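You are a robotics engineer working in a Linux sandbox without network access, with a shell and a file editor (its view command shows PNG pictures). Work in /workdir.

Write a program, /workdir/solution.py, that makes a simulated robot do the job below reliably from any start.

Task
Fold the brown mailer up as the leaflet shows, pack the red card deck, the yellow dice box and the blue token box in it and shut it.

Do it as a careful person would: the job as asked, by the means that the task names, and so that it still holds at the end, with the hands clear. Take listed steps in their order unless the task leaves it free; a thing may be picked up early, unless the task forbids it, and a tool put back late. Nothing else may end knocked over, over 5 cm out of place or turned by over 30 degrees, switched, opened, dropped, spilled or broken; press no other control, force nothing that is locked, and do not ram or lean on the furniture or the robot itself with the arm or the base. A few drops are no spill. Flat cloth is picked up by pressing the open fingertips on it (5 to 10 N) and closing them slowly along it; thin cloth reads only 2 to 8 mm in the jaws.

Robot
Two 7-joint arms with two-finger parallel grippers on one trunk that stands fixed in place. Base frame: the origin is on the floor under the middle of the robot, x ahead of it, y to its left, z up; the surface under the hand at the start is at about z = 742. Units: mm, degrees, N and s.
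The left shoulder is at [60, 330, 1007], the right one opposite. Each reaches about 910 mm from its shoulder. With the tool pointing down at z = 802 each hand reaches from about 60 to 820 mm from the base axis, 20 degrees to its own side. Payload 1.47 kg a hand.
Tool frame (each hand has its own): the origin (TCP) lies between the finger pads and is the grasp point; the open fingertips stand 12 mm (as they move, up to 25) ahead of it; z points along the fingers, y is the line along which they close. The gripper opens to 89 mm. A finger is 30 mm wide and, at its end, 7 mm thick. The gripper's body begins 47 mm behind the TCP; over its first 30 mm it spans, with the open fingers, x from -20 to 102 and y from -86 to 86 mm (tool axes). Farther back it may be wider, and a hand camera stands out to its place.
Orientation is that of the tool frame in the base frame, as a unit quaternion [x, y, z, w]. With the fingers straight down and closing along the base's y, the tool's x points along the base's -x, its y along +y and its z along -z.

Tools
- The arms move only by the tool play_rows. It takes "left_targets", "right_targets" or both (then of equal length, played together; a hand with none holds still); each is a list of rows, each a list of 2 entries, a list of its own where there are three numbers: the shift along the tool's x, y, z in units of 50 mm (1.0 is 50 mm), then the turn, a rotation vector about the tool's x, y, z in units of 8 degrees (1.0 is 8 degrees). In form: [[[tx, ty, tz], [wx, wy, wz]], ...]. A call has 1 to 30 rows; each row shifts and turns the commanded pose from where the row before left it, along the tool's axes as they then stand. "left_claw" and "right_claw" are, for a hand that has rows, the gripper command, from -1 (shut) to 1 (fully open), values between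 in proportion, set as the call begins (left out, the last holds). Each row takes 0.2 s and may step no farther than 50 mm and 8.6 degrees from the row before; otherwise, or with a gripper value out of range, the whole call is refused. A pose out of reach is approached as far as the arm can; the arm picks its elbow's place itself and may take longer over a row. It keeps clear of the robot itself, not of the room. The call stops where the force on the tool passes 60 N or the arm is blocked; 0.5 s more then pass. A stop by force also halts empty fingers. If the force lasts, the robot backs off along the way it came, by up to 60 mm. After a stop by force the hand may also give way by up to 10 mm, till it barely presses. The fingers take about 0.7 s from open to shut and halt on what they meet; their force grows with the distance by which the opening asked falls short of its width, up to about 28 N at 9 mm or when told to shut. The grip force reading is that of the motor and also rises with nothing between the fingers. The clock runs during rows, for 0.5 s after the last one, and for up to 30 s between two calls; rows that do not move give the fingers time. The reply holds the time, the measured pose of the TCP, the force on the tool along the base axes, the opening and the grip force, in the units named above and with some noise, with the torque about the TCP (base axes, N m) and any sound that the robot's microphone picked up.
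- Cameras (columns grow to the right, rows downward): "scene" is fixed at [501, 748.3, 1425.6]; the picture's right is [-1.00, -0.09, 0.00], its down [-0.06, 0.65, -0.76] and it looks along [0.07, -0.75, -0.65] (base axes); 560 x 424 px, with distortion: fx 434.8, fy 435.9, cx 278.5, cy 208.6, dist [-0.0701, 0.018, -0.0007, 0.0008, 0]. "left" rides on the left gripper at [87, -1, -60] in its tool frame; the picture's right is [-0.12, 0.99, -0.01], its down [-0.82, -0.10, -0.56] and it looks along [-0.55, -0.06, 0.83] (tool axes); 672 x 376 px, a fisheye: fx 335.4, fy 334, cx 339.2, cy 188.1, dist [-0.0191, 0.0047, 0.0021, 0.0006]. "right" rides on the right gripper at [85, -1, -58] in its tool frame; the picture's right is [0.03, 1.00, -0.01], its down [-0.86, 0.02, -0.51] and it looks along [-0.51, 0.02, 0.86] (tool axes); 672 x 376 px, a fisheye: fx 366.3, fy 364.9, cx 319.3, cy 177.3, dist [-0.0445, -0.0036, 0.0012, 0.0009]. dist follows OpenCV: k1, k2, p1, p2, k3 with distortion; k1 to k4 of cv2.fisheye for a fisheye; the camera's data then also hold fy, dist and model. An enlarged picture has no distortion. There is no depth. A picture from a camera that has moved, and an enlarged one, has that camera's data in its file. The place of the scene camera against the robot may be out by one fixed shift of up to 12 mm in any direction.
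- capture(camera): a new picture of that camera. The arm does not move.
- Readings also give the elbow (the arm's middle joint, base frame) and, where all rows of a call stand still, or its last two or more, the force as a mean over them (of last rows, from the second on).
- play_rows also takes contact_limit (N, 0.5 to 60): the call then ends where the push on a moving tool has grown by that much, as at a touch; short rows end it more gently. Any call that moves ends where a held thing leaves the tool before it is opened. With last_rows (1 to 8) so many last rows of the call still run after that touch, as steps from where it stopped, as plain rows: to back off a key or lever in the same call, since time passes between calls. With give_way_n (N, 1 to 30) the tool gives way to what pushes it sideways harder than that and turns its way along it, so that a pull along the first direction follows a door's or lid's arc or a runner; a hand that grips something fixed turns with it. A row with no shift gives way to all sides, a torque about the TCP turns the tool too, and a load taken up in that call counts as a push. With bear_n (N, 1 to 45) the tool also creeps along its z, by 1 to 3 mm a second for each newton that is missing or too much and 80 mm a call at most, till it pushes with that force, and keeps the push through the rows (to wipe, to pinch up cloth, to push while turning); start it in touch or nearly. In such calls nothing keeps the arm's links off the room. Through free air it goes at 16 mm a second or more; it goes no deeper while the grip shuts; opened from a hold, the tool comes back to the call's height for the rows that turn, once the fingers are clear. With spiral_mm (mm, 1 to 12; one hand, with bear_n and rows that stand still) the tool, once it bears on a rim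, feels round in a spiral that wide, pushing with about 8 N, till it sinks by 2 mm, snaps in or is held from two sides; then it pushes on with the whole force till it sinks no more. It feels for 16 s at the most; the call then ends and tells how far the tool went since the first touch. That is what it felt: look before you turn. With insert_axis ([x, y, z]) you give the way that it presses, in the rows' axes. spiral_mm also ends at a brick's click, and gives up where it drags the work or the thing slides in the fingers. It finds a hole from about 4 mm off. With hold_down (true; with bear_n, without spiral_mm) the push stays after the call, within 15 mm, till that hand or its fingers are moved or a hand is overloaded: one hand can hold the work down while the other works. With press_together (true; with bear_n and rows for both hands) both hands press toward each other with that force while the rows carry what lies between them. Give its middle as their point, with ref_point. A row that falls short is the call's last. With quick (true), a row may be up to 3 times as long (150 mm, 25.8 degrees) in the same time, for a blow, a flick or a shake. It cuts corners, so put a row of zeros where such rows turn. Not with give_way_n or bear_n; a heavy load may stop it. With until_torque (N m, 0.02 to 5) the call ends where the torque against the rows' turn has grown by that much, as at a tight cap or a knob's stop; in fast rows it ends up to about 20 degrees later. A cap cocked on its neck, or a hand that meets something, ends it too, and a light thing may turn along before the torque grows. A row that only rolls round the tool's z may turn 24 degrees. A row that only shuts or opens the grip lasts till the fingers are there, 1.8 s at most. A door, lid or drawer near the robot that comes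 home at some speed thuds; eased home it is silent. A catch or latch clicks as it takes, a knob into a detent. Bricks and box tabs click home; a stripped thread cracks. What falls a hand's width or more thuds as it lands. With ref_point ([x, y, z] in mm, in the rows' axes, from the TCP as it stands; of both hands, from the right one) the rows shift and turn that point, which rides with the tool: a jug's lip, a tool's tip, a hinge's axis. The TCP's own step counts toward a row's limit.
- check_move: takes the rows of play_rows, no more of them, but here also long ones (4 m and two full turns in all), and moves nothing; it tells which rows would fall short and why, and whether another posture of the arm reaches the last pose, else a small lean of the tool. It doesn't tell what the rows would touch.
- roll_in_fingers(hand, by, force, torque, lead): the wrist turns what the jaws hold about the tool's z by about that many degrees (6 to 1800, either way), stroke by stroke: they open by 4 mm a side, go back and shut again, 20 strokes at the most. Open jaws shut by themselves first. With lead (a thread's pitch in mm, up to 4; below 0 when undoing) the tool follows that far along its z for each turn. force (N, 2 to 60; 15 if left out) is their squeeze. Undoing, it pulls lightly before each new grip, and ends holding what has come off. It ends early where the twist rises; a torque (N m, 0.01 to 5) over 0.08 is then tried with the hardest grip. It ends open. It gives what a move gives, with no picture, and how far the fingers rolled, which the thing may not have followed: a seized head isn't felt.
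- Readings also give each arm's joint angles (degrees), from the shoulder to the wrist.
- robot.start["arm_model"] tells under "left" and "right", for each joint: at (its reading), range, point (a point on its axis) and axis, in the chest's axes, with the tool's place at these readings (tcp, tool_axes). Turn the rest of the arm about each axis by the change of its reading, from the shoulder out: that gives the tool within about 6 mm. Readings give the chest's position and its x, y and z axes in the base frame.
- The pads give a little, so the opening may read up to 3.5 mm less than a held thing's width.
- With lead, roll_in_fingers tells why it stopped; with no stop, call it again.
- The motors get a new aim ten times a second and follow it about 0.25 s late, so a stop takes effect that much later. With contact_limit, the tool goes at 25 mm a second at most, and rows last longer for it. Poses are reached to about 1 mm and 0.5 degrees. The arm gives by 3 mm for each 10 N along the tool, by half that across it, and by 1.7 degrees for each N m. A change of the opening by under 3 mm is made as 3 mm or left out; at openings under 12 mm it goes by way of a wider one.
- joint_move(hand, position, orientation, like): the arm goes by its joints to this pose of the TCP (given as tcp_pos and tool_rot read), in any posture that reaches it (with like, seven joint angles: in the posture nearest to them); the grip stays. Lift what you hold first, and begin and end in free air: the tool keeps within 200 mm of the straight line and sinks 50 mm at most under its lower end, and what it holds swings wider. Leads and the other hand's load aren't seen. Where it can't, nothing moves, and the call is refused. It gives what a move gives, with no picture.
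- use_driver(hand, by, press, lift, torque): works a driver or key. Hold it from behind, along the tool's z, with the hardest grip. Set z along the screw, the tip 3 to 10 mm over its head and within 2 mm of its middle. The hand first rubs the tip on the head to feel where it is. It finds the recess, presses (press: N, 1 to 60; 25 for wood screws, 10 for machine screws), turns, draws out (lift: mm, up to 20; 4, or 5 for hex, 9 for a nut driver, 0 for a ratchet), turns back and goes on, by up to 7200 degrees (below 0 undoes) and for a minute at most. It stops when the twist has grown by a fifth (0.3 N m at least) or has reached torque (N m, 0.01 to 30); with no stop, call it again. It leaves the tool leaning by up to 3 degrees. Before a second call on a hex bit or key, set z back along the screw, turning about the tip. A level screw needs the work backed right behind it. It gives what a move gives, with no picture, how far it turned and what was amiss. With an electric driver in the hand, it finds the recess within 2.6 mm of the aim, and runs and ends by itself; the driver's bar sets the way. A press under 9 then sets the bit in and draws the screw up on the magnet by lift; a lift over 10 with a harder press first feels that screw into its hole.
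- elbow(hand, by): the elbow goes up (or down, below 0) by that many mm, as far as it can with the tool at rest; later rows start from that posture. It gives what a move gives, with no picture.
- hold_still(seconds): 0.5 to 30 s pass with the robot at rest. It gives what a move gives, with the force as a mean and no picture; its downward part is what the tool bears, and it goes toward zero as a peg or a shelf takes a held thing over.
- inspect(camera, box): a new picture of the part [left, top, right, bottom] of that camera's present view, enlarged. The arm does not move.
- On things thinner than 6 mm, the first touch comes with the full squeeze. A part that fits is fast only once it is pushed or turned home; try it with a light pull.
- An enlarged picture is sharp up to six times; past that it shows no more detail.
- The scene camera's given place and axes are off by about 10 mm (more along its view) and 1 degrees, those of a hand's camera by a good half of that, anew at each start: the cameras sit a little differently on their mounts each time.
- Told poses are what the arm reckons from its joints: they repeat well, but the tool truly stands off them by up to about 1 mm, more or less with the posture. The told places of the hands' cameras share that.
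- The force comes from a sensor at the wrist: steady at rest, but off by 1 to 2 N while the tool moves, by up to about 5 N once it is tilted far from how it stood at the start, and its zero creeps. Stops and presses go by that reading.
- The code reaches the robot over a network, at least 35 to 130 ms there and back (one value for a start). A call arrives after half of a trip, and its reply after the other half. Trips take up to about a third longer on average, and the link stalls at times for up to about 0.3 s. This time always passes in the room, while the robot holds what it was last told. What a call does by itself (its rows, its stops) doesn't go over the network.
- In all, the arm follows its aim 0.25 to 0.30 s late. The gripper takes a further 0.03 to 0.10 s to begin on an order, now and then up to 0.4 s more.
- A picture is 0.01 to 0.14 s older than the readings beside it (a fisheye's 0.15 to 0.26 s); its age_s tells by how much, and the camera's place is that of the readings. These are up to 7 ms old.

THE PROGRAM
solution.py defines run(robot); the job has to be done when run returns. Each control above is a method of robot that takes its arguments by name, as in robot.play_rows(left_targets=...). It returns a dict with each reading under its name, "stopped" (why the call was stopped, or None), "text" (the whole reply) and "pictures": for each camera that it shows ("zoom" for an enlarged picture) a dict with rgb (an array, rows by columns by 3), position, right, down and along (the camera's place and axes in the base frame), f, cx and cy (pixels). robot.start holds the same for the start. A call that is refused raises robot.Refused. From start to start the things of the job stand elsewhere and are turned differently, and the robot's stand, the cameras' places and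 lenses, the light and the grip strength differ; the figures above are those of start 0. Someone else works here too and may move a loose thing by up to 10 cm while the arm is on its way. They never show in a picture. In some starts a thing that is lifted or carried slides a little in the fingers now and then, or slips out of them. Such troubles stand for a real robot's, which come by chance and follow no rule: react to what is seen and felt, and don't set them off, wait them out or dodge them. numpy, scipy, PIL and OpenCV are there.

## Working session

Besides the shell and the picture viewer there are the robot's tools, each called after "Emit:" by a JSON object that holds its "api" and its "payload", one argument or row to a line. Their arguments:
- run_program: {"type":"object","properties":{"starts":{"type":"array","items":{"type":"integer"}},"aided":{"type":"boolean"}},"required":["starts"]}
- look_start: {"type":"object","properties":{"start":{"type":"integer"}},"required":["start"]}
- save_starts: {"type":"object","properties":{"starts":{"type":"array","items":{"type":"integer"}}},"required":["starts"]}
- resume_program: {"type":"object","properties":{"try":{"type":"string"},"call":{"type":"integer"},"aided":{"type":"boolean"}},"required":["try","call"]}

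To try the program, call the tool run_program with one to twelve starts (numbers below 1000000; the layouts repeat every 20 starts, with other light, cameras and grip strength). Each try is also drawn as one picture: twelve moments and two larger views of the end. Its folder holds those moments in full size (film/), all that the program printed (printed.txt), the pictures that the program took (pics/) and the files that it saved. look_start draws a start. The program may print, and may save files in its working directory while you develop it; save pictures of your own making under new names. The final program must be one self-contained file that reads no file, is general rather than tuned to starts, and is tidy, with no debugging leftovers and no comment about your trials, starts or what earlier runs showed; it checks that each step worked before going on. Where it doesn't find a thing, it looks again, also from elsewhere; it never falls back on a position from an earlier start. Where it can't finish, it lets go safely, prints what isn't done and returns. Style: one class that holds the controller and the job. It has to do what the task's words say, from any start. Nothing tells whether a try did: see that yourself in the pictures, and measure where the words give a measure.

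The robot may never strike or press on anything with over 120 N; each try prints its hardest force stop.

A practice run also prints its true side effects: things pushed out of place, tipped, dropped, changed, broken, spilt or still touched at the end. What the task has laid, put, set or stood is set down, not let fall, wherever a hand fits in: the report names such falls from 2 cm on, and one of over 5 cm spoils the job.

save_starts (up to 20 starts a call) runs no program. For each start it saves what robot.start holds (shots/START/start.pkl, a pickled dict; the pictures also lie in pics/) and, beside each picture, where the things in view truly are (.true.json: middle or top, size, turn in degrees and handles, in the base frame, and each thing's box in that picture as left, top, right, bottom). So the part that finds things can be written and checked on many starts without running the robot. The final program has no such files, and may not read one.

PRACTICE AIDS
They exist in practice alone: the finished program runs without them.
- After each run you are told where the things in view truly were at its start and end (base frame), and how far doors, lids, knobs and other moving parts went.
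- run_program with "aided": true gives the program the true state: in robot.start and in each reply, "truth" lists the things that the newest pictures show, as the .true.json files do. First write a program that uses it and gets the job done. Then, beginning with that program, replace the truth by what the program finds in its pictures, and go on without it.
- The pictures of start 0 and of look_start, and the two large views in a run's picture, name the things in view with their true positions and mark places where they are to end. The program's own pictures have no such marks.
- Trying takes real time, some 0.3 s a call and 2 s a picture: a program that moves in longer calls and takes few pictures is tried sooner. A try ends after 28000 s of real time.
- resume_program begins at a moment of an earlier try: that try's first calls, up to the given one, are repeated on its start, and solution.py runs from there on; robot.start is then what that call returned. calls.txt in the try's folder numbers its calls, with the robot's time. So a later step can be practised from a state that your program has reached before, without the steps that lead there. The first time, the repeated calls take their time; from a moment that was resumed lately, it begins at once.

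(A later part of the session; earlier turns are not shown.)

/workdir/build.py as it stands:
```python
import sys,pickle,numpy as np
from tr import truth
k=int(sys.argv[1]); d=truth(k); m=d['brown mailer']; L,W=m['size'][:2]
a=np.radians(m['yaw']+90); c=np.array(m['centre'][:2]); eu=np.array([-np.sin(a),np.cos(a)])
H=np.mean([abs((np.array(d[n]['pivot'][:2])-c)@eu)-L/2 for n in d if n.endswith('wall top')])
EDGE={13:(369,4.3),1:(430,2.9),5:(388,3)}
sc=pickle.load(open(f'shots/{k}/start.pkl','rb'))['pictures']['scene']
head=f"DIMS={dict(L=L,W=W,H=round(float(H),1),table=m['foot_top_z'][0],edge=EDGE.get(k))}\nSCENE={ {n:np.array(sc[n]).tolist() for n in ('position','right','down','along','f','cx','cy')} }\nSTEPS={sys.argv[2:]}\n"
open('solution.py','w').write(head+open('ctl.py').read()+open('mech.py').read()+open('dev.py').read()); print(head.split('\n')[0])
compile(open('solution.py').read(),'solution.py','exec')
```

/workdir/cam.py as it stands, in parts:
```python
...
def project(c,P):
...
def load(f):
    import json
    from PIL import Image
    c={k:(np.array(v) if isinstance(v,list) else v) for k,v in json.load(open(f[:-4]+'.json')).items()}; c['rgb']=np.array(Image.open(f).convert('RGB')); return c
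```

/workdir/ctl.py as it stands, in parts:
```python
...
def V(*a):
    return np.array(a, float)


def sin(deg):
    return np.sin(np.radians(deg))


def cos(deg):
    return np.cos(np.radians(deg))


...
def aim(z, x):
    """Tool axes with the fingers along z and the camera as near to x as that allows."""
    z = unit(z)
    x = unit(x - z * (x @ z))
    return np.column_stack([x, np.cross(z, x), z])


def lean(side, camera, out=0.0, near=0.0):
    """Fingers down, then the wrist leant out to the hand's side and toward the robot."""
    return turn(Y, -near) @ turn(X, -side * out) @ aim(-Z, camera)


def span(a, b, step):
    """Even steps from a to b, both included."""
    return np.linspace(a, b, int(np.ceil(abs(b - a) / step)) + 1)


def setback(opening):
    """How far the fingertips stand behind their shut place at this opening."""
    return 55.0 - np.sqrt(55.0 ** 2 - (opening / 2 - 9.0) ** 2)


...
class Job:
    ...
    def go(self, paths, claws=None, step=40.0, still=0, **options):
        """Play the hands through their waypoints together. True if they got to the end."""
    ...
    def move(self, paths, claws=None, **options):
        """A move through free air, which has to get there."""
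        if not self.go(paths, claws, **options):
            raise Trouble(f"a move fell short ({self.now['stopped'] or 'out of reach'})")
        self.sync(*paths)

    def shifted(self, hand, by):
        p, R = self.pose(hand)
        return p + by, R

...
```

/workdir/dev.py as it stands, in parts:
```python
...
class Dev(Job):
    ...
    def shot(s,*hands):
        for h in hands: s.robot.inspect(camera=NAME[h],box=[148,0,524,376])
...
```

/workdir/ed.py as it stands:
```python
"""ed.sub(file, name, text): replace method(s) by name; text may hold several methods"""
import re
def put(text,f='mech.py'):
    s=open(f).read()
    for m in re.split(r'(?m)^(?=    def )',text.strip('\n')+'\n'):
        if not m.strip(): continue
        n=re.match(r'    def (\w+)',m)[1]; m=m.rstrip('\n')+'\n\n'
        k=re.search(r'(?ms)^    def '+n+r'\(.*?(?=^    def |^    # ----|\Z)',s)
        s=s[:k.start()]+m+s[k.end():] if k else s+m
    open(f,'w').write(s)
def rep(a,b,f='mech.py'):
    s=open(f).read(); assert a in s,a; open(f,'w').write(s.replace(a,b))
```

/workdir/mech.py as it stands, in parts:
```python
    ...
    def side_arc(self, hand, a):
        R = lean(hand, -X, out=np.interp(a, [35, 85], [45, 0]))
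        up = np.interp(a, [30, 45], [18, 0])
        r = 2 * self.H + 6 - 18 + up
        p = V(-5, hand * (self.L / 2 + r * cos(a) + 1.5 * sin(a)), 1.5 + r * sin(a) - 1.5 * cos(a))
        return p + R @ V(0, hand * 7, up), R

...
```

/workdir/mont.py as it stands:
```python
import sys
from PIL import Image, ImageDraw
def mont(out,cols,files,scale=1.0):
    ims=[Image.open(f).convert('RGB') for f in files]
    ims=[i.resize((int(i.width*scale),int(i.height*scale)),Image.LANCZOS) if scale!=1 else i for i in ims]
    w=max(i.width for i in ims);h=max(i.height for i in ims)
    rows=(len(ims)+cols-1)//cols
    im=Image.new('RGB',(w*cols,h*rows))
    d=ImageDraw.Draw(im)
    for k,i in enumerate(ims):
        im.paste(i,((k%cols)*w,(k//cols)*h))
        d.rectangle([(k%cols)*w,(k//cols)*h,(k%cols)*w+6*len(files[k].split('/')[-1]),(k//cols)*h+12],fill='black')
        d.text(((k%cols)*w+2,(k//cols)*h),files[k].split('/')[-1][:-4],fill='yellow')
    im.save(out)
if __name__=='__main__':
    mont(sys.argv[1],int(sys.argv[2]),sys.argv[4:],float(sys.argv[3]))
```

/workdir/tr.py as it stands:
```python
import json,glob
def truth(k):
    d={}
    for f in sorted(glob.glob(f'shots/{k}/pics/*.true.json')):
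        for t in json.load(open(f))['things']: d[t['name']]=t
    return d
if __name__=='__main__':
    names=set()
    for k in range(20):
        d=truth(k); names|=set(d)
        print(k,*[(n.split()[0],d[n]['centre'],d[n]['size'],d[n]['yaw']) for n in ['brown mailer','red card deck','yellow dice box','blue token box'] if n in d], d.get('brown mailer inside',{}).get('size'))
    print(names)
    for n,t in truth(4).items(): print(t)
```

```bash
cd /workdir && cat runs/029_start13/printed.txt | cut -c1-200 | grep -v '^==' | head -30; python3 mont.py v/a.png 2 0.75 runs/029_start13/pics/1[0-9][0-9]_zoom.png; ls runs/029_start13/pics/*.png
```

```text
[1 34s] 150 l:[-18.6  28.1  36.9] f[-7.5  2.1  7.7] o0 FW=140 LFE=-9 RFE=-9 M=[4.1 1.7 1. ] 2.0 t0
[2 36s] pressed l:[-11.4  27.8  26.3] f[-11.1   5.5  17.2] o0 FW=155 LFE=-56 RFE=-56 M=[4.1 1.7 1. ] 2.0 t0
[3 41s] far l:[-8.9 27.8 21.2] f[-14.7   8.8  24.2] o0 FW=162 LFE=-79 RFE=-79 M=[4.1 1.7 1. ] 2.0 t0
   joints [ -49.9   67.7   78.6  143.1 -117.6   50.3   17. ] [-25.9  44.5  55.8 122.3 -43.6  31.1  53.3]
[8 52s] pinched r:[-56.7 -52.8  45. ] f[ 0.   0.4 -0. ] o3 FW=90 LFE=-43 RFE=-43 M=[ 1. -1.  1.] 2.0 t0
[10 57s] tilted r:[-56.3 -62.1  85. ] f[ 0.4  1.1 -0.1] o3 FW=86 RFE=-43 RIW=2 ROW=5 RWT=2 M=[ 1.1  0.9 52. ] 5.0 t15
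[13 60s] rests l:[271.5  70.3  16.9] f[0.7 1.3 0.2] o0 r:[-56.3 -52.   45.9] f[-0.4 -0.1 -0.4] o3 BW=1 FW=102 LLW=3 RFE=-43 RIW=1 ROW=1 RWT=1 M=[-1.   0.1 13. ] 5.0 t12
[17 66s] pinned r:[ -4.3 -29.8   6.3] f[-3.5 -4.  17.1] o0 BW=7 FW=94 LFE=-43 LLW=1 L=6 RFE=-43 RWT=1 TF=1 M=[-9.7 -7.2  1. ] 5.0 t0
[18 70s] 66 l:[156.4  64.8 188.1] f[ 0.8  0.  -0.2] o0 BW=57 FW=94 LFE=-43 LLW=1 L=11 RFE=-43 RLW=1 RWT=1 TF=3 M=[-8.7 -7.3  1. ] 5.0 t0
[20 73s] loose l:[250.   64.7  88.9] f[-0.2 -0.3  0.1] o0 BW=29 FW=94 LFE=-43 LLW=1 L=2 RFE=-43 RLW=1 RWT=1 TF=2 M=[-9.8 -8.2  1. ] 4.0 t0
[22 79s] side r:[  16.3 -216.4    1.9] f[-4.6 -2.4 16.8] o0 BW=29 LLW=1 L=2 RFE=-43 RLW=1 TF=2 M=[-10.7  -8.1   1. ] 4.0 t0
[23 83s] 128 l:[-70.3  65.  176. ] f[ 0.2 -0.4  0.9] o0 FW=94 LFE=-43 LLW=1 L=8 RBE=-1 RFE=-43 RLW=1 TF=2 M=[-10.7  -8.1   1. ] 5.0 t0
[24 85s] slid l:[43.7 14.7 50.5] f[ 0.3 -0.2  1.1] o0 BW=112 FW=94 LLW=1 L=3 RBE=-1 RFE=-43 RLW=1 M=[-10.7  -8.1   1. ] 5.0 t0
[25 87s] 150 l:[17.6 15.2 37. ] f[4.8 0.4 7.2] o0 BW=137 FW=94 LBE=-2 LLW=1 L=2 RBE=-2 RLW=1 M=[-12.7  -7.9   1. ] 5.0 t0
[26 89s] pressed l:[13.6 15.3 32.5] f[ 6.4  4.9 22.2] o0 BW=144 FW=94 LBE=-14 LLW=1 L=2 RBE=-14 RLW=1 M=[-12.7  -7.9   1. ] 5.0 t0
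[27 94s] far l:[ 9.9 15.2 26.5] f[ 6.3  6.7 28.7] o0 BW=154 FW=81 LBE=-46 LLW=1 L=-4 RBE=-46 RLW=1 M=[-13.7  -7.8   1. ] 5.0 t0
   joints [-41.3  65.1  72.6 121.6 -59.2  40.8 -20.8] [-58.   46.5  64.6 129.2 -45.4  37.9  31.8]
[34 107s] free l:[ -5.5 284.7 185.5] f[-0.3 -0.2 -0.1] o0 LBE=-22 RBE=-22 RFE=-43 M=[-15.8  -8.7   1. ] 6.0 t0
[36 111s] pinched l:[-56.3  53.3  44.7] f[-0.3  0.   0.3] o3 BW=87 FW=90 LBE=-22 LFE=-43 L=1 RFE=-43 TF=1 M=[ 1.  -0.1  1. ] 6.0 t0
[38 117s] -60 r:[ 124.8 -103.3   13.8] f[ 0.4  1.  -0.8] o0 BW=85 FW=90 LBE=-22 LFE=-43 RBE=-22 M=[-1. -1.  1.] 0.0 t0
[39 120s] 30 r:[  52.9 -144.1   15. ] f[ 1.6  1.1 -0.5] o0 BW=85 FW=90 LFE=-43 RBE=29 RFE=-43 M=[-2. -2.  1.] -1.0 t0
[41 130s] far r:[ 26.5 -79.2  14.8] f[-0.6  0.4 -0.7] o0 BW=84 FW=90 LFE=-43 L=1 RBE=149 RFE=-43 M=[0. 0. 1.] 1.0 t0
[42 132s] free r:[  27.3 -188.1   74.9] f[ 0.1  1.1 -0.3] o0 BW=82 FW=90 LFE=-43 RBE=87 RFE=-43 M=[-1. -1.  1.] 0.0 t0
[43 135s] -60 r:[-123.8 -102.5   14.2] f[0.5 0.9 0.3] o0 BW=82 FW=90 LBE=-22 LFE=-43 L=1 RFE=-43 M=[-1. -1.  1.] 0.0 t0
[44 138s] 30 r:[ -53.3 -143.3   13.6] f[-0.3  0.6 -0.3] o0 BW=82 FW=90 LBE=-22 LFE=-43 RBE=87 RFE=30 M=[ 0. -1.  1.] 0.0 t0
[46 147s] far r:[-26.5 -79.5  14.1] f[ 1.1  0.5 -0.1] o0 BW=82 FW=90 LFE=-43 RBE=87 RFE=153 M=[-2. -1.  1.] 0.0 t0
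[47 150s] free r:[ -27.6 -188.2   74.1] f[ 0.5  0.6 -0.1] o0 BW=82 FW=90 LFE=-43 RBE=87 RFE=89 M=[-1. -1.  1.] 0.0 t0
[53 162s] pinched r:[-57.3 -53.8  44.5] f[ 0.4  0.4 -0.3] o3 BW=82 FW=90 LFE=-43 L=1 RBE=87 RFE=89 M=[ 0. -1.  1.] 0.0 t0
[55 168s] -60 l:[123.9 103.1  12.6] f[-0.1 -0.1  0.5] o0 BW=81 FW=90 LBE=-22 RBE=87 RFE=89 M=[1. 0. 1.] 0.0 t0
[56 171s] 30 l:[ 53.9 143.8  14.3] f[0.9 0.1 0.6] o0 BW=84 FW=90 LBE=31 LFE=-43 RBE=87 RFE=89 M=[0. 0. 1.] 0.0 t0
runs/029_start13/pics/035_zoom.png
runs/029_start13/pics/058_zoom.png
runs/029_start13/pics/066_zoom.png
runs/029_start13/pics/122_zoom.png
runs/029_start13/pics/123_zoom.png
```

View /workdir/v/a.png

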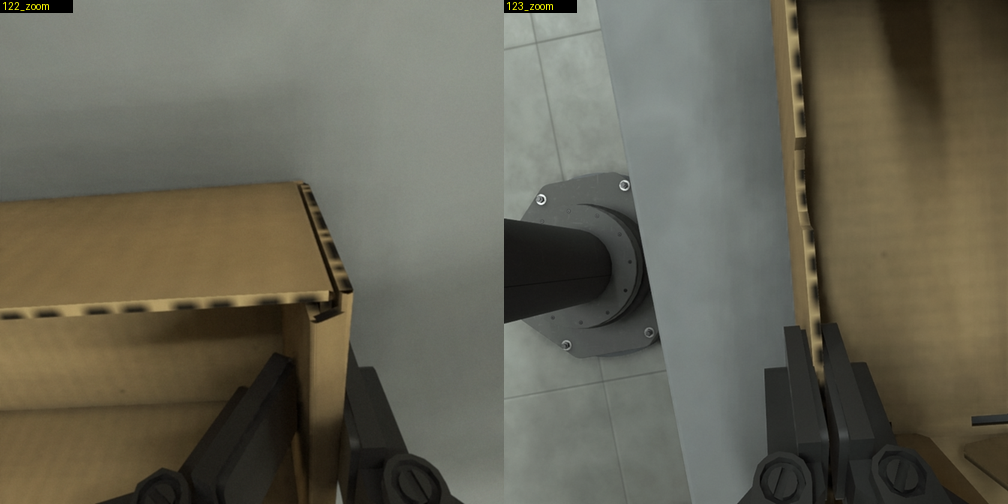

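```bash
cd /workdir && tail -4 runs/029_start13/calls.txt; python3 build.py 13 look "s.move({1:s.shifted(1,V(0,0,8))},{1:36})" "s.rep('open',1)" "s.go({1:(V(-5,s.L/2-14,14),aim(-Z,-X))},{1:36},step=8)" "s.rep('down',1)" "s.go({1:(V(-5,s.L/2-3.3,14),aim(-Z,-X))},{1:0},step=6,still=4)" "s.rep('shut',1)" "print(s.now['text'])" "shot(1)" "grip(1,30)" "s.move({1:s.shifted(1,V(0,-5,90))})" "s.rep('free',1)" "shot(1)" "s.move({-1:s.shifted(-1,V(0,0,0))})" "shot(-1)"
```

```text
89 226.1 s play_rows
90 228.3 s play_rows
91 228.3 s inspect
92 228.4 s inspect
DIMS={'L': 216.0, 'W': 115.0, 'H': 66.9, 'table': 734.0, 'edge': (369, 4.3)}
```

Emit:
{"api": "resume_program", "payload": {
  "try": "029_start13",
  "call": 90,
  "aided": true
}}

```text
start 13: the program ran to its end; ended at 236 s after 9 calls; force stops 0; side effects: order front is still touched; picture: runs/030_start13/film.png
truly, at the start (base frame, mm): brown mailer middle [457.0, 5.0, 735.0], turned -78.0 degrees; red card deck middle [532.0, -316.0, 742.0], turned 134.0 degrees; brown mailer inside top [461.0, 6.0, 737.0], turned -78.0 degrees; yellow dice box middle [571.0, 452.0, 742.0], turned 62.0 degrees; blue token box middle [725.0, -213.0, 742.0], turned 17.0 degrees; brown mailer left inner wall middle [412.0, 214.0, 735.0], turned to 0.0 degrees (shut 90.0, open 0.0); brown mailer left wall top middle [420.0, 179.0, 735.0], turned to 0.0 degrees (shut 90.0, open 0.0); brown mailer left outer wall middle [427.0, 143.0, 735.0], turned to -0.0 degrees (shut 90.0, open 0.0); brown mailer left back ear middle [517.0, 151.0, 735.0], turned to 0.0 degrees (shut 90.0, open 0.0); brown mailer left front ear middle [342.0, 113.0, 735.0], turned to -0.0 degrees (shut 90.0, open 0.0); brown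 mailer right front ear middle [397.0, -141.0, 735.0], turned to -0.0 degrees (shut 90.0, open 0.0); brown mailer right inner wall middle [502.0, -205.0, 735.0], turned to 0.0 degrees (shut 90.0, open 0.0); brown mailer right wall top middle [494.0, -170.0, 735.0], turned to 0.0 degrees (shut 90.0, open 0.0); brown mailer left lid wing middle [608.0, 161.0, 735.0], turned to 0.0 degrees (shut 90.0, open 0.0); brown mailer right outer wall middle [487.0, -134.0, 735.0], turned to -0.0 degrees (shut 90.0, open 0.0); brown mailer back wall middle [546.0, 24.0, 735.0], turned to -0.0 degrees (shut 90.0, open 0.0)
truly, at the end (base frame, mm): brown mailer middle [499.0, -1.0, 735.0], turned -91.0 degrees; red card deck middle [532.0, -316.0, 742.0], turned 134.0 degrees; brown mailer inside top [503.0, -1.0, 737.0], turned -91.0 degrees; yellow dice box middle [571.0, 452.0, 742.0], turned 62.0 degrees; blue token box middle [725.0, -213.0, 742.0], turned 17.0 degrees; brown mailer right front ear middle [466.0, -106.0, 767.0], turned to 89.0 degrees (shut 90.0, open 0.0); brown mailer left inner wall middle [500.0, 120.0, 808.0], turned to 66.6 degrees (shut 90.0, open 0.0); brown mailer front wall middle [442.0, 0.0, 768.0], turned to 90.0 degrees (shut 90.0, open 0.0); brown mailer left lid wing middle [576.0, 120.0, 856.0], turned to 0.5 degrees (shut 90.0, open 0.0); brown mailer left wall top middle [501.0, 149.0, 791.0], turned to 36.4 degrees (shut 90.0, open 0.0); brown mailer left front ear middle [468.0, 104.0, 767.0], turned to 89.5 degrees (shut 90.0, open 0.0); brown mailer left back ear middle [537.0, 105.0, 771.0], turned to 86.1 degrees (shut 90.0, open 0.0); brown mailer left outer wall middle [500.0, 128.0, 761.0], turned to 51.2 degrees (shut 90.0,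 open 0.0); brown mailer right back ear middle [535.0, -107.0, 771.0], turned to 86.7 degrees (shut 90.0, open 0.0); brown mailer right outer wall middle [498.0, -143.0, 735.0], turned to 0.4 degrees (shut 90.0, open 0.0); brown mailer lid middle [575.0, -2.0, 856.0], turned to 0.4 degrees (shut 90.0, open 0.0)
truly, parts that move: brown mailer left inner wall turns from 90 (shut) to 0 (open) degrees: 0 at the start, -0.2 to 119.8 on the way, 66.6 at the end; brown mailer left wall top turns from 90 (shut) to 0 (open) degrees: 0 at the start, -0.1 to 70.4 on the way, 36.4 at the end; brown mailer left outer wall turns from 90 (shut) to 0 (open) degrees: -0 at the start, -0 to 90.4 on the way, 51.2 at the end; brown mailer left back ear turns from 90 (shut) to 0 (open) degrees: 0 at the start, -46.4 to 147.7 on the way, 86.1 at the end; brown mailer left front ear turns from 90 (shut) to 0 (open) degrees: -0 at the start, -78.9 to 153.5 on the way, 89.5 at the end; brown mailer right front ear turns from 90 (shut) to 0 (open) degrees: -0 at the start, -78.9 to 153.2 on the way, 89 at the end; brown mailer right inner wall turns from 90 (shut) to 0 (open) degrees: 0 at the start, 0 to 1.8 on the way, 0.2 at the end; brown mailer right wall top turns from 90 (shut) to 0 (open) degrees: 0 at the start, -0.2 to 2.1 on the way, -0.2 at the end
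== look after call 0
== s.move({1:s.shifted(1,V(0,0,8))},{1:36}) after call 0
== s.rep('open',1) after call 1
[1 230s] open l:[ -8.1 105.4  29.3] f[-0.3 -0.7  1.2] o36 BW=81 FW=90 LBE=89 LFE=90 LIW=103 LOW=89 LWT=58 RBE=87 RFE=89 M=[-1. -0.  1.] 0.0 t0
== s.go({1:(V(-5,s.L/2-14,14),aim(-Z,-X))},{1:36},step=8) after call 1
== s.rep('down',1) after call 2
[2 231s] down l:[-5.5 93.4 13.4] f[-0.7 -0.4  0.2] o36 BW=81 FW=90 LBE=89 LFE=90 LIW=99 LOW=89 LWT=57 RBE=87 RFE=89 M=[-1. -0.  1.] 0.0 t0
== s.go({1:(V(-5,s.L/2-3.3,14),aim(-Z,-X))},{1:0},step=6,still=4) after call 2
== s.rep('shut',1) after call 3
[3 233s] shut l:[ -4.9 104.5  13.3] f[0.6 1.3 0.3] o9 BW=81 FW=90 LBE=90 LFE=90 LIW=120 LOW=90 LWT=60 RBE=87 RFE=89 M=[-1. -1.  1.] -1.0 t0
== print(s.now['text']) after call 3
time: 232.7
left_tcp_pos: [497.0, 103.5, 772.3]
left_tool_rot: [0.007, 1.0, 0.002, -0.001]
left_contact_force: [1.2, 1.6, 0.2]
left_mean force: [0.6, 1.28, 0.27]
left_wrist_torque: [0.07, -0.05, 0.19]
left_opening: 9.2
left_grip_force: 27.7
left_joint angles: [-40.5, 69.0, 80.4, 117.3, -74.9, 72.6, -108.2]
left_elbow: [304.0, 470.2, 1103.8]
right_tcp_pos: [440.8, -66.2, 800.6]
right_tool_rot: [0.687, 0.679, 0.184, -0.183]
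right_contact_force: [-0.3, -1.0, 0.7]
right_mean force: [-0.34, -0.47, 0.34]
right_wrist_torque: [-0.01, 0.06, -0.03]
right_opening: 2.8
right_grip_force: 25.3
right_joint angles: [-57.0, 64.6, 77.1, 136.5, -66.9, 34.8, -24.3]
right_elbow: [250.1, -528.0, 1122.0]
left joints allow a turn about the tool's z of: [60.0, -360.0]
chest position: [0.0, 0.0, 1006.8]
chest axes: [[1.0, 0.0, 0.0], [0.0, 1.0, 0.0], [0.0, 0.0, 1.0]]
== shot(1) after call 3
== grip(1,30) after call 4
== s.move({1:s.shifted(1,V(0,-5,90))}) after call 5
== s.rep('free',1) after call 6
[6 235s] free l:[ -5.6  99.4 104.3] f[-0.3  0.5  0.6] o30 FW=90 LBE=86 LFE=90 LIW=67 LOW=51 LWT=36 RBE=87 RFE=89 M=[-1. -0.  1.] -1.0 t0
== shot(1) after call 6
== s.move({-1:s.shifted(-1,V(0,0,0))}) after call 7
== shot(-1) after call 8
```

```bash
cd /workdir
python3 build.py 13 look "grip(1,13)" "s.rep('loose',1)" "let_go(-1)" "s.rep('letgo',1)" "s.R=lean(-1,X,out=30,near=-25)" "s.move({-1:[(V(0,-230,120),lean(-1,Y,out=30)),(V(110,-200,70),s.R),(V(100,-60,50),s.R)]},{-1:0})" "s.rep('behind',-1)" "s.go({-1:(V(73,-60,50),s.R)},step=5)" "s.rep('73',-1,1)" "s.go({-1:(V(70,-60,50),s.R)},step=5)" "s.rep('70',-1,1)" "s.go({-1:(V(67,-60,50),s.R)},step=5)" "s.rep('67',-1,1)" "s.go({1:s.shifted(1,-6*Z)},step=2)" "s.rep('drag',1)" "s.go({1:s.pose(1)},{1:0},still=3)" "s.rep('shut',1)" "bear(1,35)" "s.rep('bear',1)" "shot(1)" "grip(1,30)" "s.rep('open',1)"
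```

```text
DIMS={'L': 216.0, 'W': 115.0, 'H': 66.9, 'table': 734.0, 'edge': (369, 4.3)}
```

Emit:
{"api": "resume_program", "payload": {
  "try": "030_start13",
  "call": 93,
  "aided": true
}}

```text
start 13: the program ran to its end; ended at 252 s after 12 calls; force stops 0; side effects: order is still touched; order right dust is still touched; order left roll is still touched; order left inner is still touched; picture: runs/031_start13/film.png
truly, at the start (base frame, mm): brown mailer middle [457.0, 5.0, 735.0], turned -78.0 degrees; red card deck middle [532.0, -316.0, 742.0], turned 134.0 degrees; brown mailer inside top [461.0, 6.0, 737.0], turned -78.0 degrees; yellow dice box middle [571.0, 452.0, 742.0], turned 62.0 degrees; blue token box middle [725.0, -213.0, 742.0], turned 17.0 degrees; brown mailer left inner wall middle [412.0, 214.0, 735.0], turned to 0.0 degrees (shut 90.0, open 0.0); brown mailer left wall top middle [420.0, 179.0, 735.0], turned to 0.0 degrees (shut 90.0, open 0.0); brown mailer left outer wall middle [427.0, 143.0, 735.0], turned to -0.0 degrees (shut 90.0, open 0.0); brown mailer left back ear middle [517.0, 151.0, 735.0], turned to 0.0 degrees (shut 90.0, open 0.0); brown mailer left front ear middle [342.0, 113.0, 735.0], turned to -0.0 degrees (shut 90.0, open 0.0); brown mailer right front ear middle [397.0, -141.0, 735.0], turned to -0.0 degrees (shut 90.0, open 0.0); brown mailer right inner wall middle [502.0, -205.0, 735.0], turned to 0.0 degrees (shut 90.0, open 0.0); brown mailer right wall top middle [494.0, -170.0, 735.0], turned to 0.0 degrees (shut 90.0, open 0.0); brown mailer left lid wing middle [608.0, 161.0, 735.0], turned to 0.0 degrees (shut 90.0, open 0.0); brown mailer right outer wall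 middle [487.0, -134.0, 735.0], turned to -0.0 degrees (shut 90.0, open 0.0); brown mailer back wall middle [546.0, 24.0, 735.0], turned to -0.0 degrees (shut 90.0, open 0.0)
truly, at the end (base frame, mm): brown mailer middle [491.0, -2.0, 735.0], turned -95.0 degrees; red card deck middle [532.0, -316.0, 742.0], turned 134.0 degrees; brown mailer inside top [495.0, -3.0, 737.0], turned -95.0 degrees; yellow dice box middle [571.0, 452.0, 742.0], turned 62.0 degrees; blue token box middle [725.0, -213.0, 742.0], turned 17.0 degrees; brown mailer left outer wall middle [500.0, 105.0, 769.0], turned to 89.8 degrees (shut 90.0, open 0.0); brown mailer left inner wall middle [499.0, 98.0, 772.0], turned to 109.0 degrees (shut 90.0, open 0.0); brown mailer left front ear middle [467.0, 105.0, 767.0], turned to 89.6 degrees (shut 90.0, open 0.0); brown mailer left wall top middle [499.0, 102.0, 803.0], turned to 68.2 degrees (shut 90.0, open 0.0); brown mailer right back ear middle [518.0, -111.0, 769.0], turned to 86.7 degrees (shut 90.0, open 0.0); brown mailer right lid wing middle [547.0, -128.0, 857.0], turned to 1.8 degrees (shut 90.0, open 0.0); brown mailer back wall middle [551.0, -7.0, 769.0], turned to 84.9 degrees (shut 90.0, open 0.0); brown mailer lid middle [557.0, -8.0, 857.0], turned to 1.9 degrees (shut 90.0, open 0.0); brown mailer front wall middle [434.0, 2.0, 768.0], turned to 90.0 degrees (shut 90.0, open 0.0); brown mailer left lid wing middle [567.0, 113.0, 857.0], turned to 0.5 degrees (shut 90.0, open 0.0); brown mailer right front ear middle [451.0, -105.0, 767.0], turned to 89.0 degrees (shut 90.0, open 0.0)
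truly, parts that move: brown mailer left inner wall turns from 90 (shut) to 0 (open) degrees: 0 at the start, 0 to 119.8 on the way, 109 at the end; brown mailer left wall top turns from 90 (shut) to 0 (open) degrees: 0 at the start, 0 to 68.2 on the way, 68.2 at the end; brown mailer left outer wall turns from 90 (shut) to 0 (open) degrees: -0 at the start, -0 to 90.4 on the way, 89.8 at the end; brown mailer left back ear turns from 90 (shut) to 0 (open) degrees: 0 at the start, 0 to 0 on the way, 0 at the end; brown mailer left front ear turns from 90 (shut) to 0 (open) degrees: -0 at the start, -0 to 89.9 on the way, 89.6 at the end; brown mailer right front ear turns from 90 (shut) to 0 (open) degrees: -0 at the start, -0 to 89 on the way, 89 at the end; brown mailer right inner wall turns from 90 (shut) to 0 (open) degrees: 0 at the start, 0 to 0 on the way, 0 at the end; brown mailer right wall top turns from 90 (shut) to 0 (open) degrees: 0 at the start, -0.2 to 0 on the way, -0.2 at the end
== look after call 0
== grip(1,13) after call 0
== s.rep('loose',1) after call 1
[1 234s] loose l:[ -4.1 104.8  13.7] f[-0.2  0.2  0.6] o13 BW=81 FW=90 LFE=90 LIW=118 LOW=90 LWT=58 RBE=87 RFE=89 M=[-0.  1.  1.] -1.0 t0
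== let_go(-1) after call 1
== s.rep('letgo',1) after call 3
[3 236s] letgo l:[ -4.  105.   13.5] f[-0.1  0.8  0.5] o14 BW=81 FW=90 LFE=90 LIW=117 LOW=90 LWT=58 RBE=87 RFE=89 M=[-0.  2.  1.] -1.0 t0
== s.R=lean(-1,X,out=30,near=-25) after call 3
== s.move({-1:[(V(0,-230,120),lean(-1,Y,out=30)),(V(110,-200,70),s.R),(V(100,-60,50),s.R)]},{-1:0}) after call 3
== s.rep('behind',-1) after call 4
[4 242s] behind r:[ 99.6 -60.5  49.7] f[0.5 0.4 0.7] o0 BW=81 FW=90 LFE=90 LIW=117 LOW=90 LWT=58 RBE=87 M=[-0.  2.  1.] -1.0 t0
== s.go({-1:(V(73,-60,50),s.R)},step=5) after call 4
== s.rep('73',-1,1) after call 5
[5 244s] 73 r:[ 73.3 -59.8  49.6] f[ 0.8 -0.1  0.9] o0 l:[ -3.9 105.4  13.4] f[-0.2  0.1  0. ] o14 BW=81 FW=90 LFE=90 LIW=119 LOW=90 LWT=59 L=1 RBE=87 RFE=89 RLW=1 M=[-9.   0.8  1. ] -6.0 t0
== s.go({-1:(V(70,-60,50),s.R)},step=5) after call 5
== s.rep('70',-1,1) after call 6
[6 245s] 70 r:[ 70.1 -59.4  49.5] f[1.3 0.2 1. ] o0 l:[ -3.9 105.3  13.5] f[-0.3  0.4  0.2] o14 BW=82 FW=90 LFE=90 LIW=119 LOW=90 LWT=59 L=1 RBE=87 RFE=89 RLW=1 M=[-11.    0.8   1. ] -6.0 t0
== s.go({-1:(V(67,-60,50),s.R)},step=5) after call 6
== s.rep('67',-1,1) after call 7
[7 246s] 67 r:[ 68.  -59.2  49.4] f[0.8 0.  0.8] o0 l:[ -4.  105.3  13.5] f[-0.4  0.3  0.4] o14 BW=82 FW=90 LFE=90 LIW=119 LOW=90 LWT=59 L=1 RBE=87 RFE=89 RLW=1 M=[-12.    0.8   1. ] -7.0 t0
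== s.go({1:s.shifted(1,-6*Z)},step=2) after call 7
== s.rep('drag',1) after call 8
[8 247s] drag l:[ -3.2 105.7   9.1] f[-0.5  1.5  3.4] o14 BW=82 FW=90 LFE=90 LIW=119 LOW=90 LWT=60 L=1 RBE=87 RFE=89 RLW=1 M=[-12.    0.8   1. ] -7.0 t0
== s.go({1:s.pose(1)},{1:0},still=3) after call 8
== s.rep('shut',1) after call 9
[9 249s] shut l:[ -5.  104.9   8.9] f[-1.7  1.   3.2] o10 BW=82 FW=90 LFE=90 LIW=119 LOW=90 LWT=61 L=6 RBE=87 RFE=89 RLW=4 M=[-9.  -0.2  1. ] -4.0 t0
== bear(1,35) after call 9
== s.rep('bear',1) after call 10
[10 251s] bear l:[ -4.5 103.8   8.5] f[-7.7  7.9 28.1] o10 BW=82 FW=90 LFE=90 LIW=118 LOW=90 LWT=62 L=5 RBE=87 RFE=89 RLW=4 M=[-8.  -1.1  1. ] -4.0 t0
== shot(1) after call 10
== grip(1,30) after call 11
== s.rep('open',1) after call 12
[12 252s] open l:[ -3.3 103.2   0.4] f[-3.4  2.3 19.2] o30 BW=85 FW=90 LFE=90 LIW=109 LOW=90 LWT=68 L=2 RBE=87 RFE=89 RLW=2 M=[-8.  -0.1  1. ] -5.0 t0
```

```bash
cd /workdir
python3 - <<'E'
from ed import *
put('''
    def nudge(self, hand):
        """Tip the lid forward by its wing, so that the back ears sit down on the base."""
        R = lean(hand, -X, out=25)
        p = V(self.W / 2, hand * (self.L / 2 + 18), self.H + self.W - 28)
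        self.move({hand: [self.shifted(hand, V(0, hand * 20, 20)), (p + V(0, hand * 80, 0), R), (p + V(75, hand * 80, 0), R), (p + 75 * X, R)]})
        self.go({hand: (p - 8 * X, R)}, step=15, still=5)
        self.rep('nudge', hand)
        self.move({hand: (p + 35 * X, R)}, step=6)
        self.move({hand: (p + V(35, hand * 80, 0), R)})
        self.rep('nudged', hand)

    def roll_arc(self, hand, b, opening):
        r = np.interp(b, [60, 180], [30, 38])
        inboard = 6.7 * sin(b / 2) + r * sin(b) - 1.5 * cos(b)
        z = self.H + 1.5 + 6.7 * cos(b / 2) + r * cos(b) + 1.5 * sin(b)
        return V(-5, hand * (self.L / 2 - inboard + opening / 2), z - setback(opening)), aim(-Z, -X)

    def roll(self, hand):
        other = -hand
        p, R = self.side_arc(hand, 38)
        self.move({hand: [(p + V(0, hand * 40, 50), R), (p + V(0, hand * 35, 0), R)]})
        self.go({hand: [self.side_arc(hand, a) for a in span(38, 85, 8)]})
        self.move({hand: [self.shifted(hand, V(0, hand * 65, -10)), self.roll_arc(hand, -40, 54)]}, {hand: 54})
        for b0, b1 in ((-10, 40), (50, 90), (100, 120)):
            self.go({hand: [self.roll_arc(hand, b, 54) for b in span(b0, b1, 10)]}, still=2)
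            self.rep(f'b{b1}', hand)
        for b, opening in ((135, 44), (150, 36), (160, 30)):
            self.go({hand: self.roll_arc(hand, b, opening)}, {hand: opening}, still=2)
            self.rep(f'b{b}', hand)
        R = aim(-Z, -X)
        for opening in (30, 22, 16, 12, 0):
            self.go({hand: (V(-5, hand * (self.L / 2 + 1.5 - max(opening, 9.5) / 2), 10), R)}, {hand: opening}, step=8, still=2)
            self.rep(f'o{opening}', hand)
        self.shot(hand)
''')
E
python3 build.py 13 look "s.go({1: [s.side_arc(1,a) for s,a in zip([s]*9,span(85,38,8))]})" "nudge(1)" "roll(1)" "grip(1,30)" "s.rep('open',1)"
```

```text
DIMS={'L': 216.0, 'W': 115.0, 'H': 66.9, 'table': 734.0, 'edge': (369, 4.3)}
```

Emit:
{"api": "resume_program", "payload": {
  "try": "029_start13",
  "call": 82,
  "aided": true
}}

```text
start 13: the program ran to its end; ended at 249 s after 21 calls; force stops 0; side effects: order front is still touched; picture: runs/032_start13/film.png
truly, at the start (base frame, mm): brown mailer middle [457.0, 5.0, 735.0], turned -78.0 degrees; red card deck middle [532.0, -316.0, 742.0], turned 134.0 degrees; brown mailer inside top [461.0, 6.0, 737.0], turned -78.0 degrees; yellow dice box middle [571.0, 452.0, 742.0], turned 62.0 degrees; blue token box middle [725.0, -213.0, 742.0], turned 17.0 degrees; brown mailer left inner wall middle [412.0, 214.0, 735.0], turned to 0.0 degrees (shut 90.0, open 0.0); brown mailer left wall top middle [420.0, 179.0, 735.0], turned to 0.0 degrees (shut 90.0, open 0.0); brown mailer left outer wall middle [427.0, 143.0, 735.0], turned to -0.0 degrees (shut 90.0, open 0.0); brown mailer left back ear middle [517.0, 151.0, 735.0], turned to 0.0 degrees (shut 90.0, open 0.0); brown mailer left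 front ear middle [342.0, 113.0, 735.0], turned to -0.0 degrees (shut 90.0, open 0.0); brown mailer right front ear middle [397.0, -141.0, 735.0], turned to -0.0 degrees (shut 90.0, open 0.0); brown mailer right inner wall middle [502.0, -205.0, 735.0], turned to 0.0 degrees (shut 90.0, open 0.0); brown mailer right wall top middle [494.0, -170.0, 735.0], turned to 0.0 degrees (shut 90.0, open 0.0); brown mailer left lid wing middle [608.0, 161.0, 735.0], turned to 0.0 degrees (shut 90.0, open 0.0); brown mailer right outer wall middle [487.0, -134.0, 735.0], turned to -0.0 degrees (shut 90.0, open 0.0); brown mailer back wall middle [546.0, 24.0, 735.0], turned to -0.0 degrees (shut 90.0, open 0.0)
truly, at the end (base frame, mm): brown mailer middle [499.0, -1.0, 735.0], turned -90.0 degrees; red card deck middle [532.0, -316.0, 742.0], turned 134.0 degrees; brown mailer inside top [503.0, -1.0, 737.0], turned -90.0 degrees; yellow dice box middle [571.0, 452.0, 742.0], turned 62.0 degrees; blue token box middle [725.0, -213.0, 742.0], turned 17.0 degrees; brown mailer left inner wall middle [500.0, 101.0, 770.0], turned to 99.4 degrees (shut 90.0, open 0.0); brown mailer left outer wall middle [500.0, 108.0, 769.0], turned to 89.7 degrees (shut 90.0, open 0.0); brown mailer left front ear middle [468.0, 105.0, 767.0], turned to 89.5 degrees (shut 90.0, open 0.0); brown mailer left wall top middle [500.0, 104.0, 802.0], turned to 79.9 degrees (shut 90.0, open 0.0); brown mailer left back ear middle [534.0, 104.0, 768.0], turned to 89.5 degrees (shut 90.0, open 0.0); brown mailer right front ear middle [466.0, -105.0, 767.0], turned to 89.0 degrees (shut 90.0, open 0.0); brown mailer front wall middle [442.0, 0.0, 768.0], turned to 90.1 degrees (shut 90.0, open 0.0);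 brown mailer right back ear middle [532.0, -107.0, 769.0], turned to 86.7 degrees (shut 90.0, open 0.0); brown mailer left lid wing middle [562.0, 120.0, 857.0], turned to 1.4 degrees (shut 90.0, open 0.0); brown mailer right outer wall middle [498.0, -142.0, 736.0], turned to 0.4 degrees (shut 90.0, open 0.0); brown mailer back wall middle [558.0, -1.0, 769.0], turned to 87.2 degrees (shut 90.0, open 0.0)
truly, parts that move: brown mailer left inner wall turns from 90 (shut) to 0 (open) degrees: 0 at the start, -0.2 to 108.6 on the way, 99.4 at the end; brown mailer left wall top turns from 90 (shut) to 0 (open) degrees: 0 at the start, -0.1 to 99.7 on the way, 79.9 at the end; brown mailer left outer wall turns from 90 (shut) to 0 (open) degrees: -0 at the start, -0 to 90.4 on the way, 89.7 at the end; brown mailer left back ear turns from 90 (shut) to 0 (open) degrees: 0 at the start, -46.4 to 147.7 on the way, 89.5 at the end; brown mailer left front ear turns from 90 (shut) to 0 (open) degrees: -0 at the start, -78.9 to 153.5 on the way, 89.5 at the end; brown mailer right front ear turns from 90 (shut) to 0 (open) degrees: -0 at the start, -78.9 to 153.2 on the way, 89 at the end; brown mailer right inner wall turns from 90 (shut) to 0 (open) degrees: 0 at the start, 0 to 1.8 on the way, 0.2 at the end; brown mailer right wall top turns from 90 (shut) to 0 (open) degrees: 0 at the start, -0.2 to 2.1 on the way, -0.2 at the end
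== look after call 0
== s.go({1: [s.side_arc(1,a) for s,a in zip([s]*9,span(85,38,8))]}) after call 0
== nudge(1) after call 1
[3 222s] nudge l:[ 49.  126.1 154. ] f[0.7 0.  1.2] o0 BW=92 FW=92 LIW=1 LLW=5 L=6 RBE=87 RFE=89 TF=1 M=[-1.  1.  3.] 0.0 t2
[5 226s] nudged l:[ 92.2 205.4 155. ] f[-0.3 -0.   0.3] o0 BW=89 FW=90 LIW=1 LLW=2 LWT=1 L=1 RBE=87 RFE=89 M=[0. 0. 1.] 0.0 t0
== roll(1) after call 5
[9 232s] b40 l:[ -4.9 114.3  94.9] f[-0.3  2.4  0.7] o54 FW=90 LBE=90 LFE=90 LIW=13 LLW=2 LOW=90 LWT=30 L=1 RBE=87 RFE=89 M=[ 1. -1.  1.] -1.0 t0
[10 234s] b90 l:[-5.3 98.  71.8] f[-0.3  1.3  2.3] o54 FW=90 LBE=90 LFE=90 LIW=12 LLW=2 LOW=90 LWT=70 L=1 RBE=87 RFE=89 M=[0. 0. 1.] -1.0 t0
[11 236s] b120 l:[-5.2 97.5 53.2] f[-0.1  0.8  3.2] o54 BW=88 FW=90 LBE=90 LFE=90 LIW=12 LLW=2 LOW=90 LWT=99 RBE=87 RFE=89 M=[0. 0. 1.] -1.0 t0
[12 237s] b135 l:[-5.4 96.2 47.2] f[-0.6 -0.1  4.6] o44 BW=88 FW=90 LBE=90 LFE=90 LIW=28 LLW=2 LOW=90 LWT=100 RBE=87 RFE=89 M=[-0.  1.  1.] -1.0 t0
[13 239s] b150 l:[-5.5 98.7 40.1] f[-0.4 -0.8  5. ] o37 BW=88 FW=90 LBE=90 LFE=90 LIW=50 LLW=2 LOW=90 LWT=100 RBE=87 RFE=89 M=[-0.  1.  1.] -1.0 t0
[14 240s] b160 l:[ -5.2 100.8  35.5] f[ 0.1 -0.7  3.2] o30 BW=88 FW=90 LBE=90 LFE=90 LIW=55 LLW=2 LOW=90 LWT=99 RBE=87 RFE=89 M=[-0.  1.  1.] -1.0 t0
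[15 242s] o30 l:[-4.9 94.5  9.9] f[0.6 1.6 3.7] o30 BW=88 FW=90 LBE=90 LFE=90 LIW=62 LLW=2 LOW=90 LWT=98 RBE=87 RFE=89 M=[0. 0. 1.] -1.0 t0
[16 244s] o22 l:[-5.  97.4 10.3] f[-0.3  0.8  3.9] o25 BW=88 FW=90 LBE=89 LFE=90 LIW=76 LLW=2 LOW=89 LWT=89 RBE=87 RFE=89 M=[0. 0. 1.] -1.0 t0
[17 245s] o16 l:[ -5.3 100.2  10.4] f[-0.1 -0.5  3.5] o21 BW=88 FW=90 LBE=89 LFE=90 LIW=90 LLW=2 LOW=89 LWT=80 RBE=87 RFE=89 M=[-0.  1.  1.] 0.0 t0
[18 247s] o12 l:[ -5.1 102.5  10.4] f[ 0.1 -1.2  3.4] o16 BW=88 FW=90 LBE=90 LFE=90 LIW=101 LLW=2 LOW=90 LWT=72 RBE=87 RFE=89 M=[-0.  1.  1.] 0.0 t0
[19 248s] o0 l:[ -4.8 105.1  10.5] f[1.2 1.6 3.6] o9 BW=87 FW=90 LBE=90 LFE=90 LIW=109 LLW=1 LOW=90 LWT=72 RBE=87 RFE=89 M=[0. 0. 1.] -1.0 t0
== grip(1,30) after call 20
== s.rep('open',1) after call 21
[21 249s] open l:[ -5.  104.    9.4] f[0.2 0.6 0.9] o30 BW=87 FW=90 LBE=90 LFE=90 LIW=99 LLW=1 LOW=90 LWT=80 RBE=87 RFE=89 M=[0. 0. 1.] 0.0 t0
```

```bash
cd /workdir
cat cam.py | head -40; python3 - <<'E'
import pickle,numpy as np,cv2
from tr import truth
import cam
out=[]
for k in (13,5):
    d=truth(k); m=d['brown mailer']; a=np.radians(m['yaw']+90); c=np.array(m['centre'],float)
    P=pickle.load(open(f'shots/{k}/start.pkl','rb'))['pictures']['scene']
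    xs=np.arange(330,-150,-0.7); ys=np.arange(280,-280,-0.7)
    Xg,Yg=np.meshgrid(xs,ys,indexing='ij')
    pts=c+np.stack([Xg*np.cos(a)-Yg*np.sin(a),Xg*np.sin(a)+Yg*np.cos(a),0*Xg+1.5],-1)
    uv=cam.project(P,pts.reshape(-1,3)); uv=np.array(uv[0] if isinstance(uv,tuple) else uv).reshape(len(xs),len(ys),-1).astype('f4')
    out.append(cv2.remap(P['rgb'],uv[...,0],uv[...,1],cv2.INTER_CUBIC))
cv2.imwrite('v/a.png',np.hstack(out)[...,::-1])
E
ls runs/*/pics/*zoom.png | head -30
```

```text
import numpy as np, cv2
def project(c,P):
    d=np.asarray(P,float)-c['position']; z=d@c['along']; zz=np.maximum(z,1e-6); x=d@c['right']/zz; y=d@c['down']/zz
    r=np.hypot(x,y); k=c.get('dist')
    if c.get('model')=='fisheye':
        t=np.arctan(r); g=t*(1+k[0]*t**2+k[1]*t**4+k[2]*t**6+k[3]*t**8)/np.maximum(r,1e-9); x,y=x*g,y*g
    elif k is not None:
        q=np.minimum(r*r,2); g=1+k[0]*q+k[1]*q*q+k[4]*q**3
        x,y=x*g+2*k[2]*x*y+k[3]*(q+2*x*x),y*g+k[2]*(q+2*y*y)+2*k[3]*x*y
    uv=np.stack([c['cx']+c['f']*x,c['cy']+c.get('fy',c['f'])*y],-1); uv[z<=1]=-1e4
    return uv
def rect(c,z,xr,yr,res):
    xs=np.arange(xr[1],xr[0],-res); ys=np.arange(yr[1],yr[0],-res)
    P=np.stack([*np.meshgrid(xs,ys,indexing='ij'),np.full((len(xs),len(ys)),z)],-1)
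    return cv2.remap(c['rgb'],project(c,P).astype(np.float32),None,cv2.INTER_LINEAR)
def load(f):
    import json
    from PIL import Image
    c={k:(np.array(v) if isinstance(v,list) else v) for k,v in json.load(open(f[:-4]+'.json')).items()}; c['rgb']=np.array(Image.open(f).convert('RGB')); return c
runs/002_start8/pics/001_zoom.png
runs/002_start8/pics/002_zoom.png
runs/002_start8/pics/003_zoom.png
runs/002_start8/pics/004_zoom.png
runs/002_start8/pics/005_zoom.png
runs/002_start8/pics/006_zoom.png
runs/002_start8/pics/007_zoom.png
runs/002_start8/pics/008_zoom.png
runs/002_start8/pics/009_zoom.png
runs/002_start8/pics/010_zoom.png
runs/002_start8/pics/011_zoom.png
runs/002_start8/pics/012_zoom.png
runs/002_start8/pics/014_zoom.png
runs/002_start8/pics/016_zoom.png
runs/003_start1/pics/003_zoom.png
runs/003_start1/pics/004_zoom.png
runs/003_start1/pics/005_zoom.png
runs/003_start1/pics/008_zoom.png
runs/003_start1/pics/010_zoom.png
runs/003_start1/pics/025_zoom.png
runs/005_start1/pics/024_zoom.png
runs/006_start1/pics/020_zoom.png
runs/016_start13/pics/009_zoom.png
runs/017_start13/pics/031_zoom.png
runs/017_start13/pics/042_zoom.png
runs/018_start13/pics/030_zoom.png
runs/019_start13/pics/037_zoom.png
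runs/019_start13/pics/047_zoom.png
runs/020_start13/pics/054_zoom.png
runs/020_start13/pics/060_zoom.png
```

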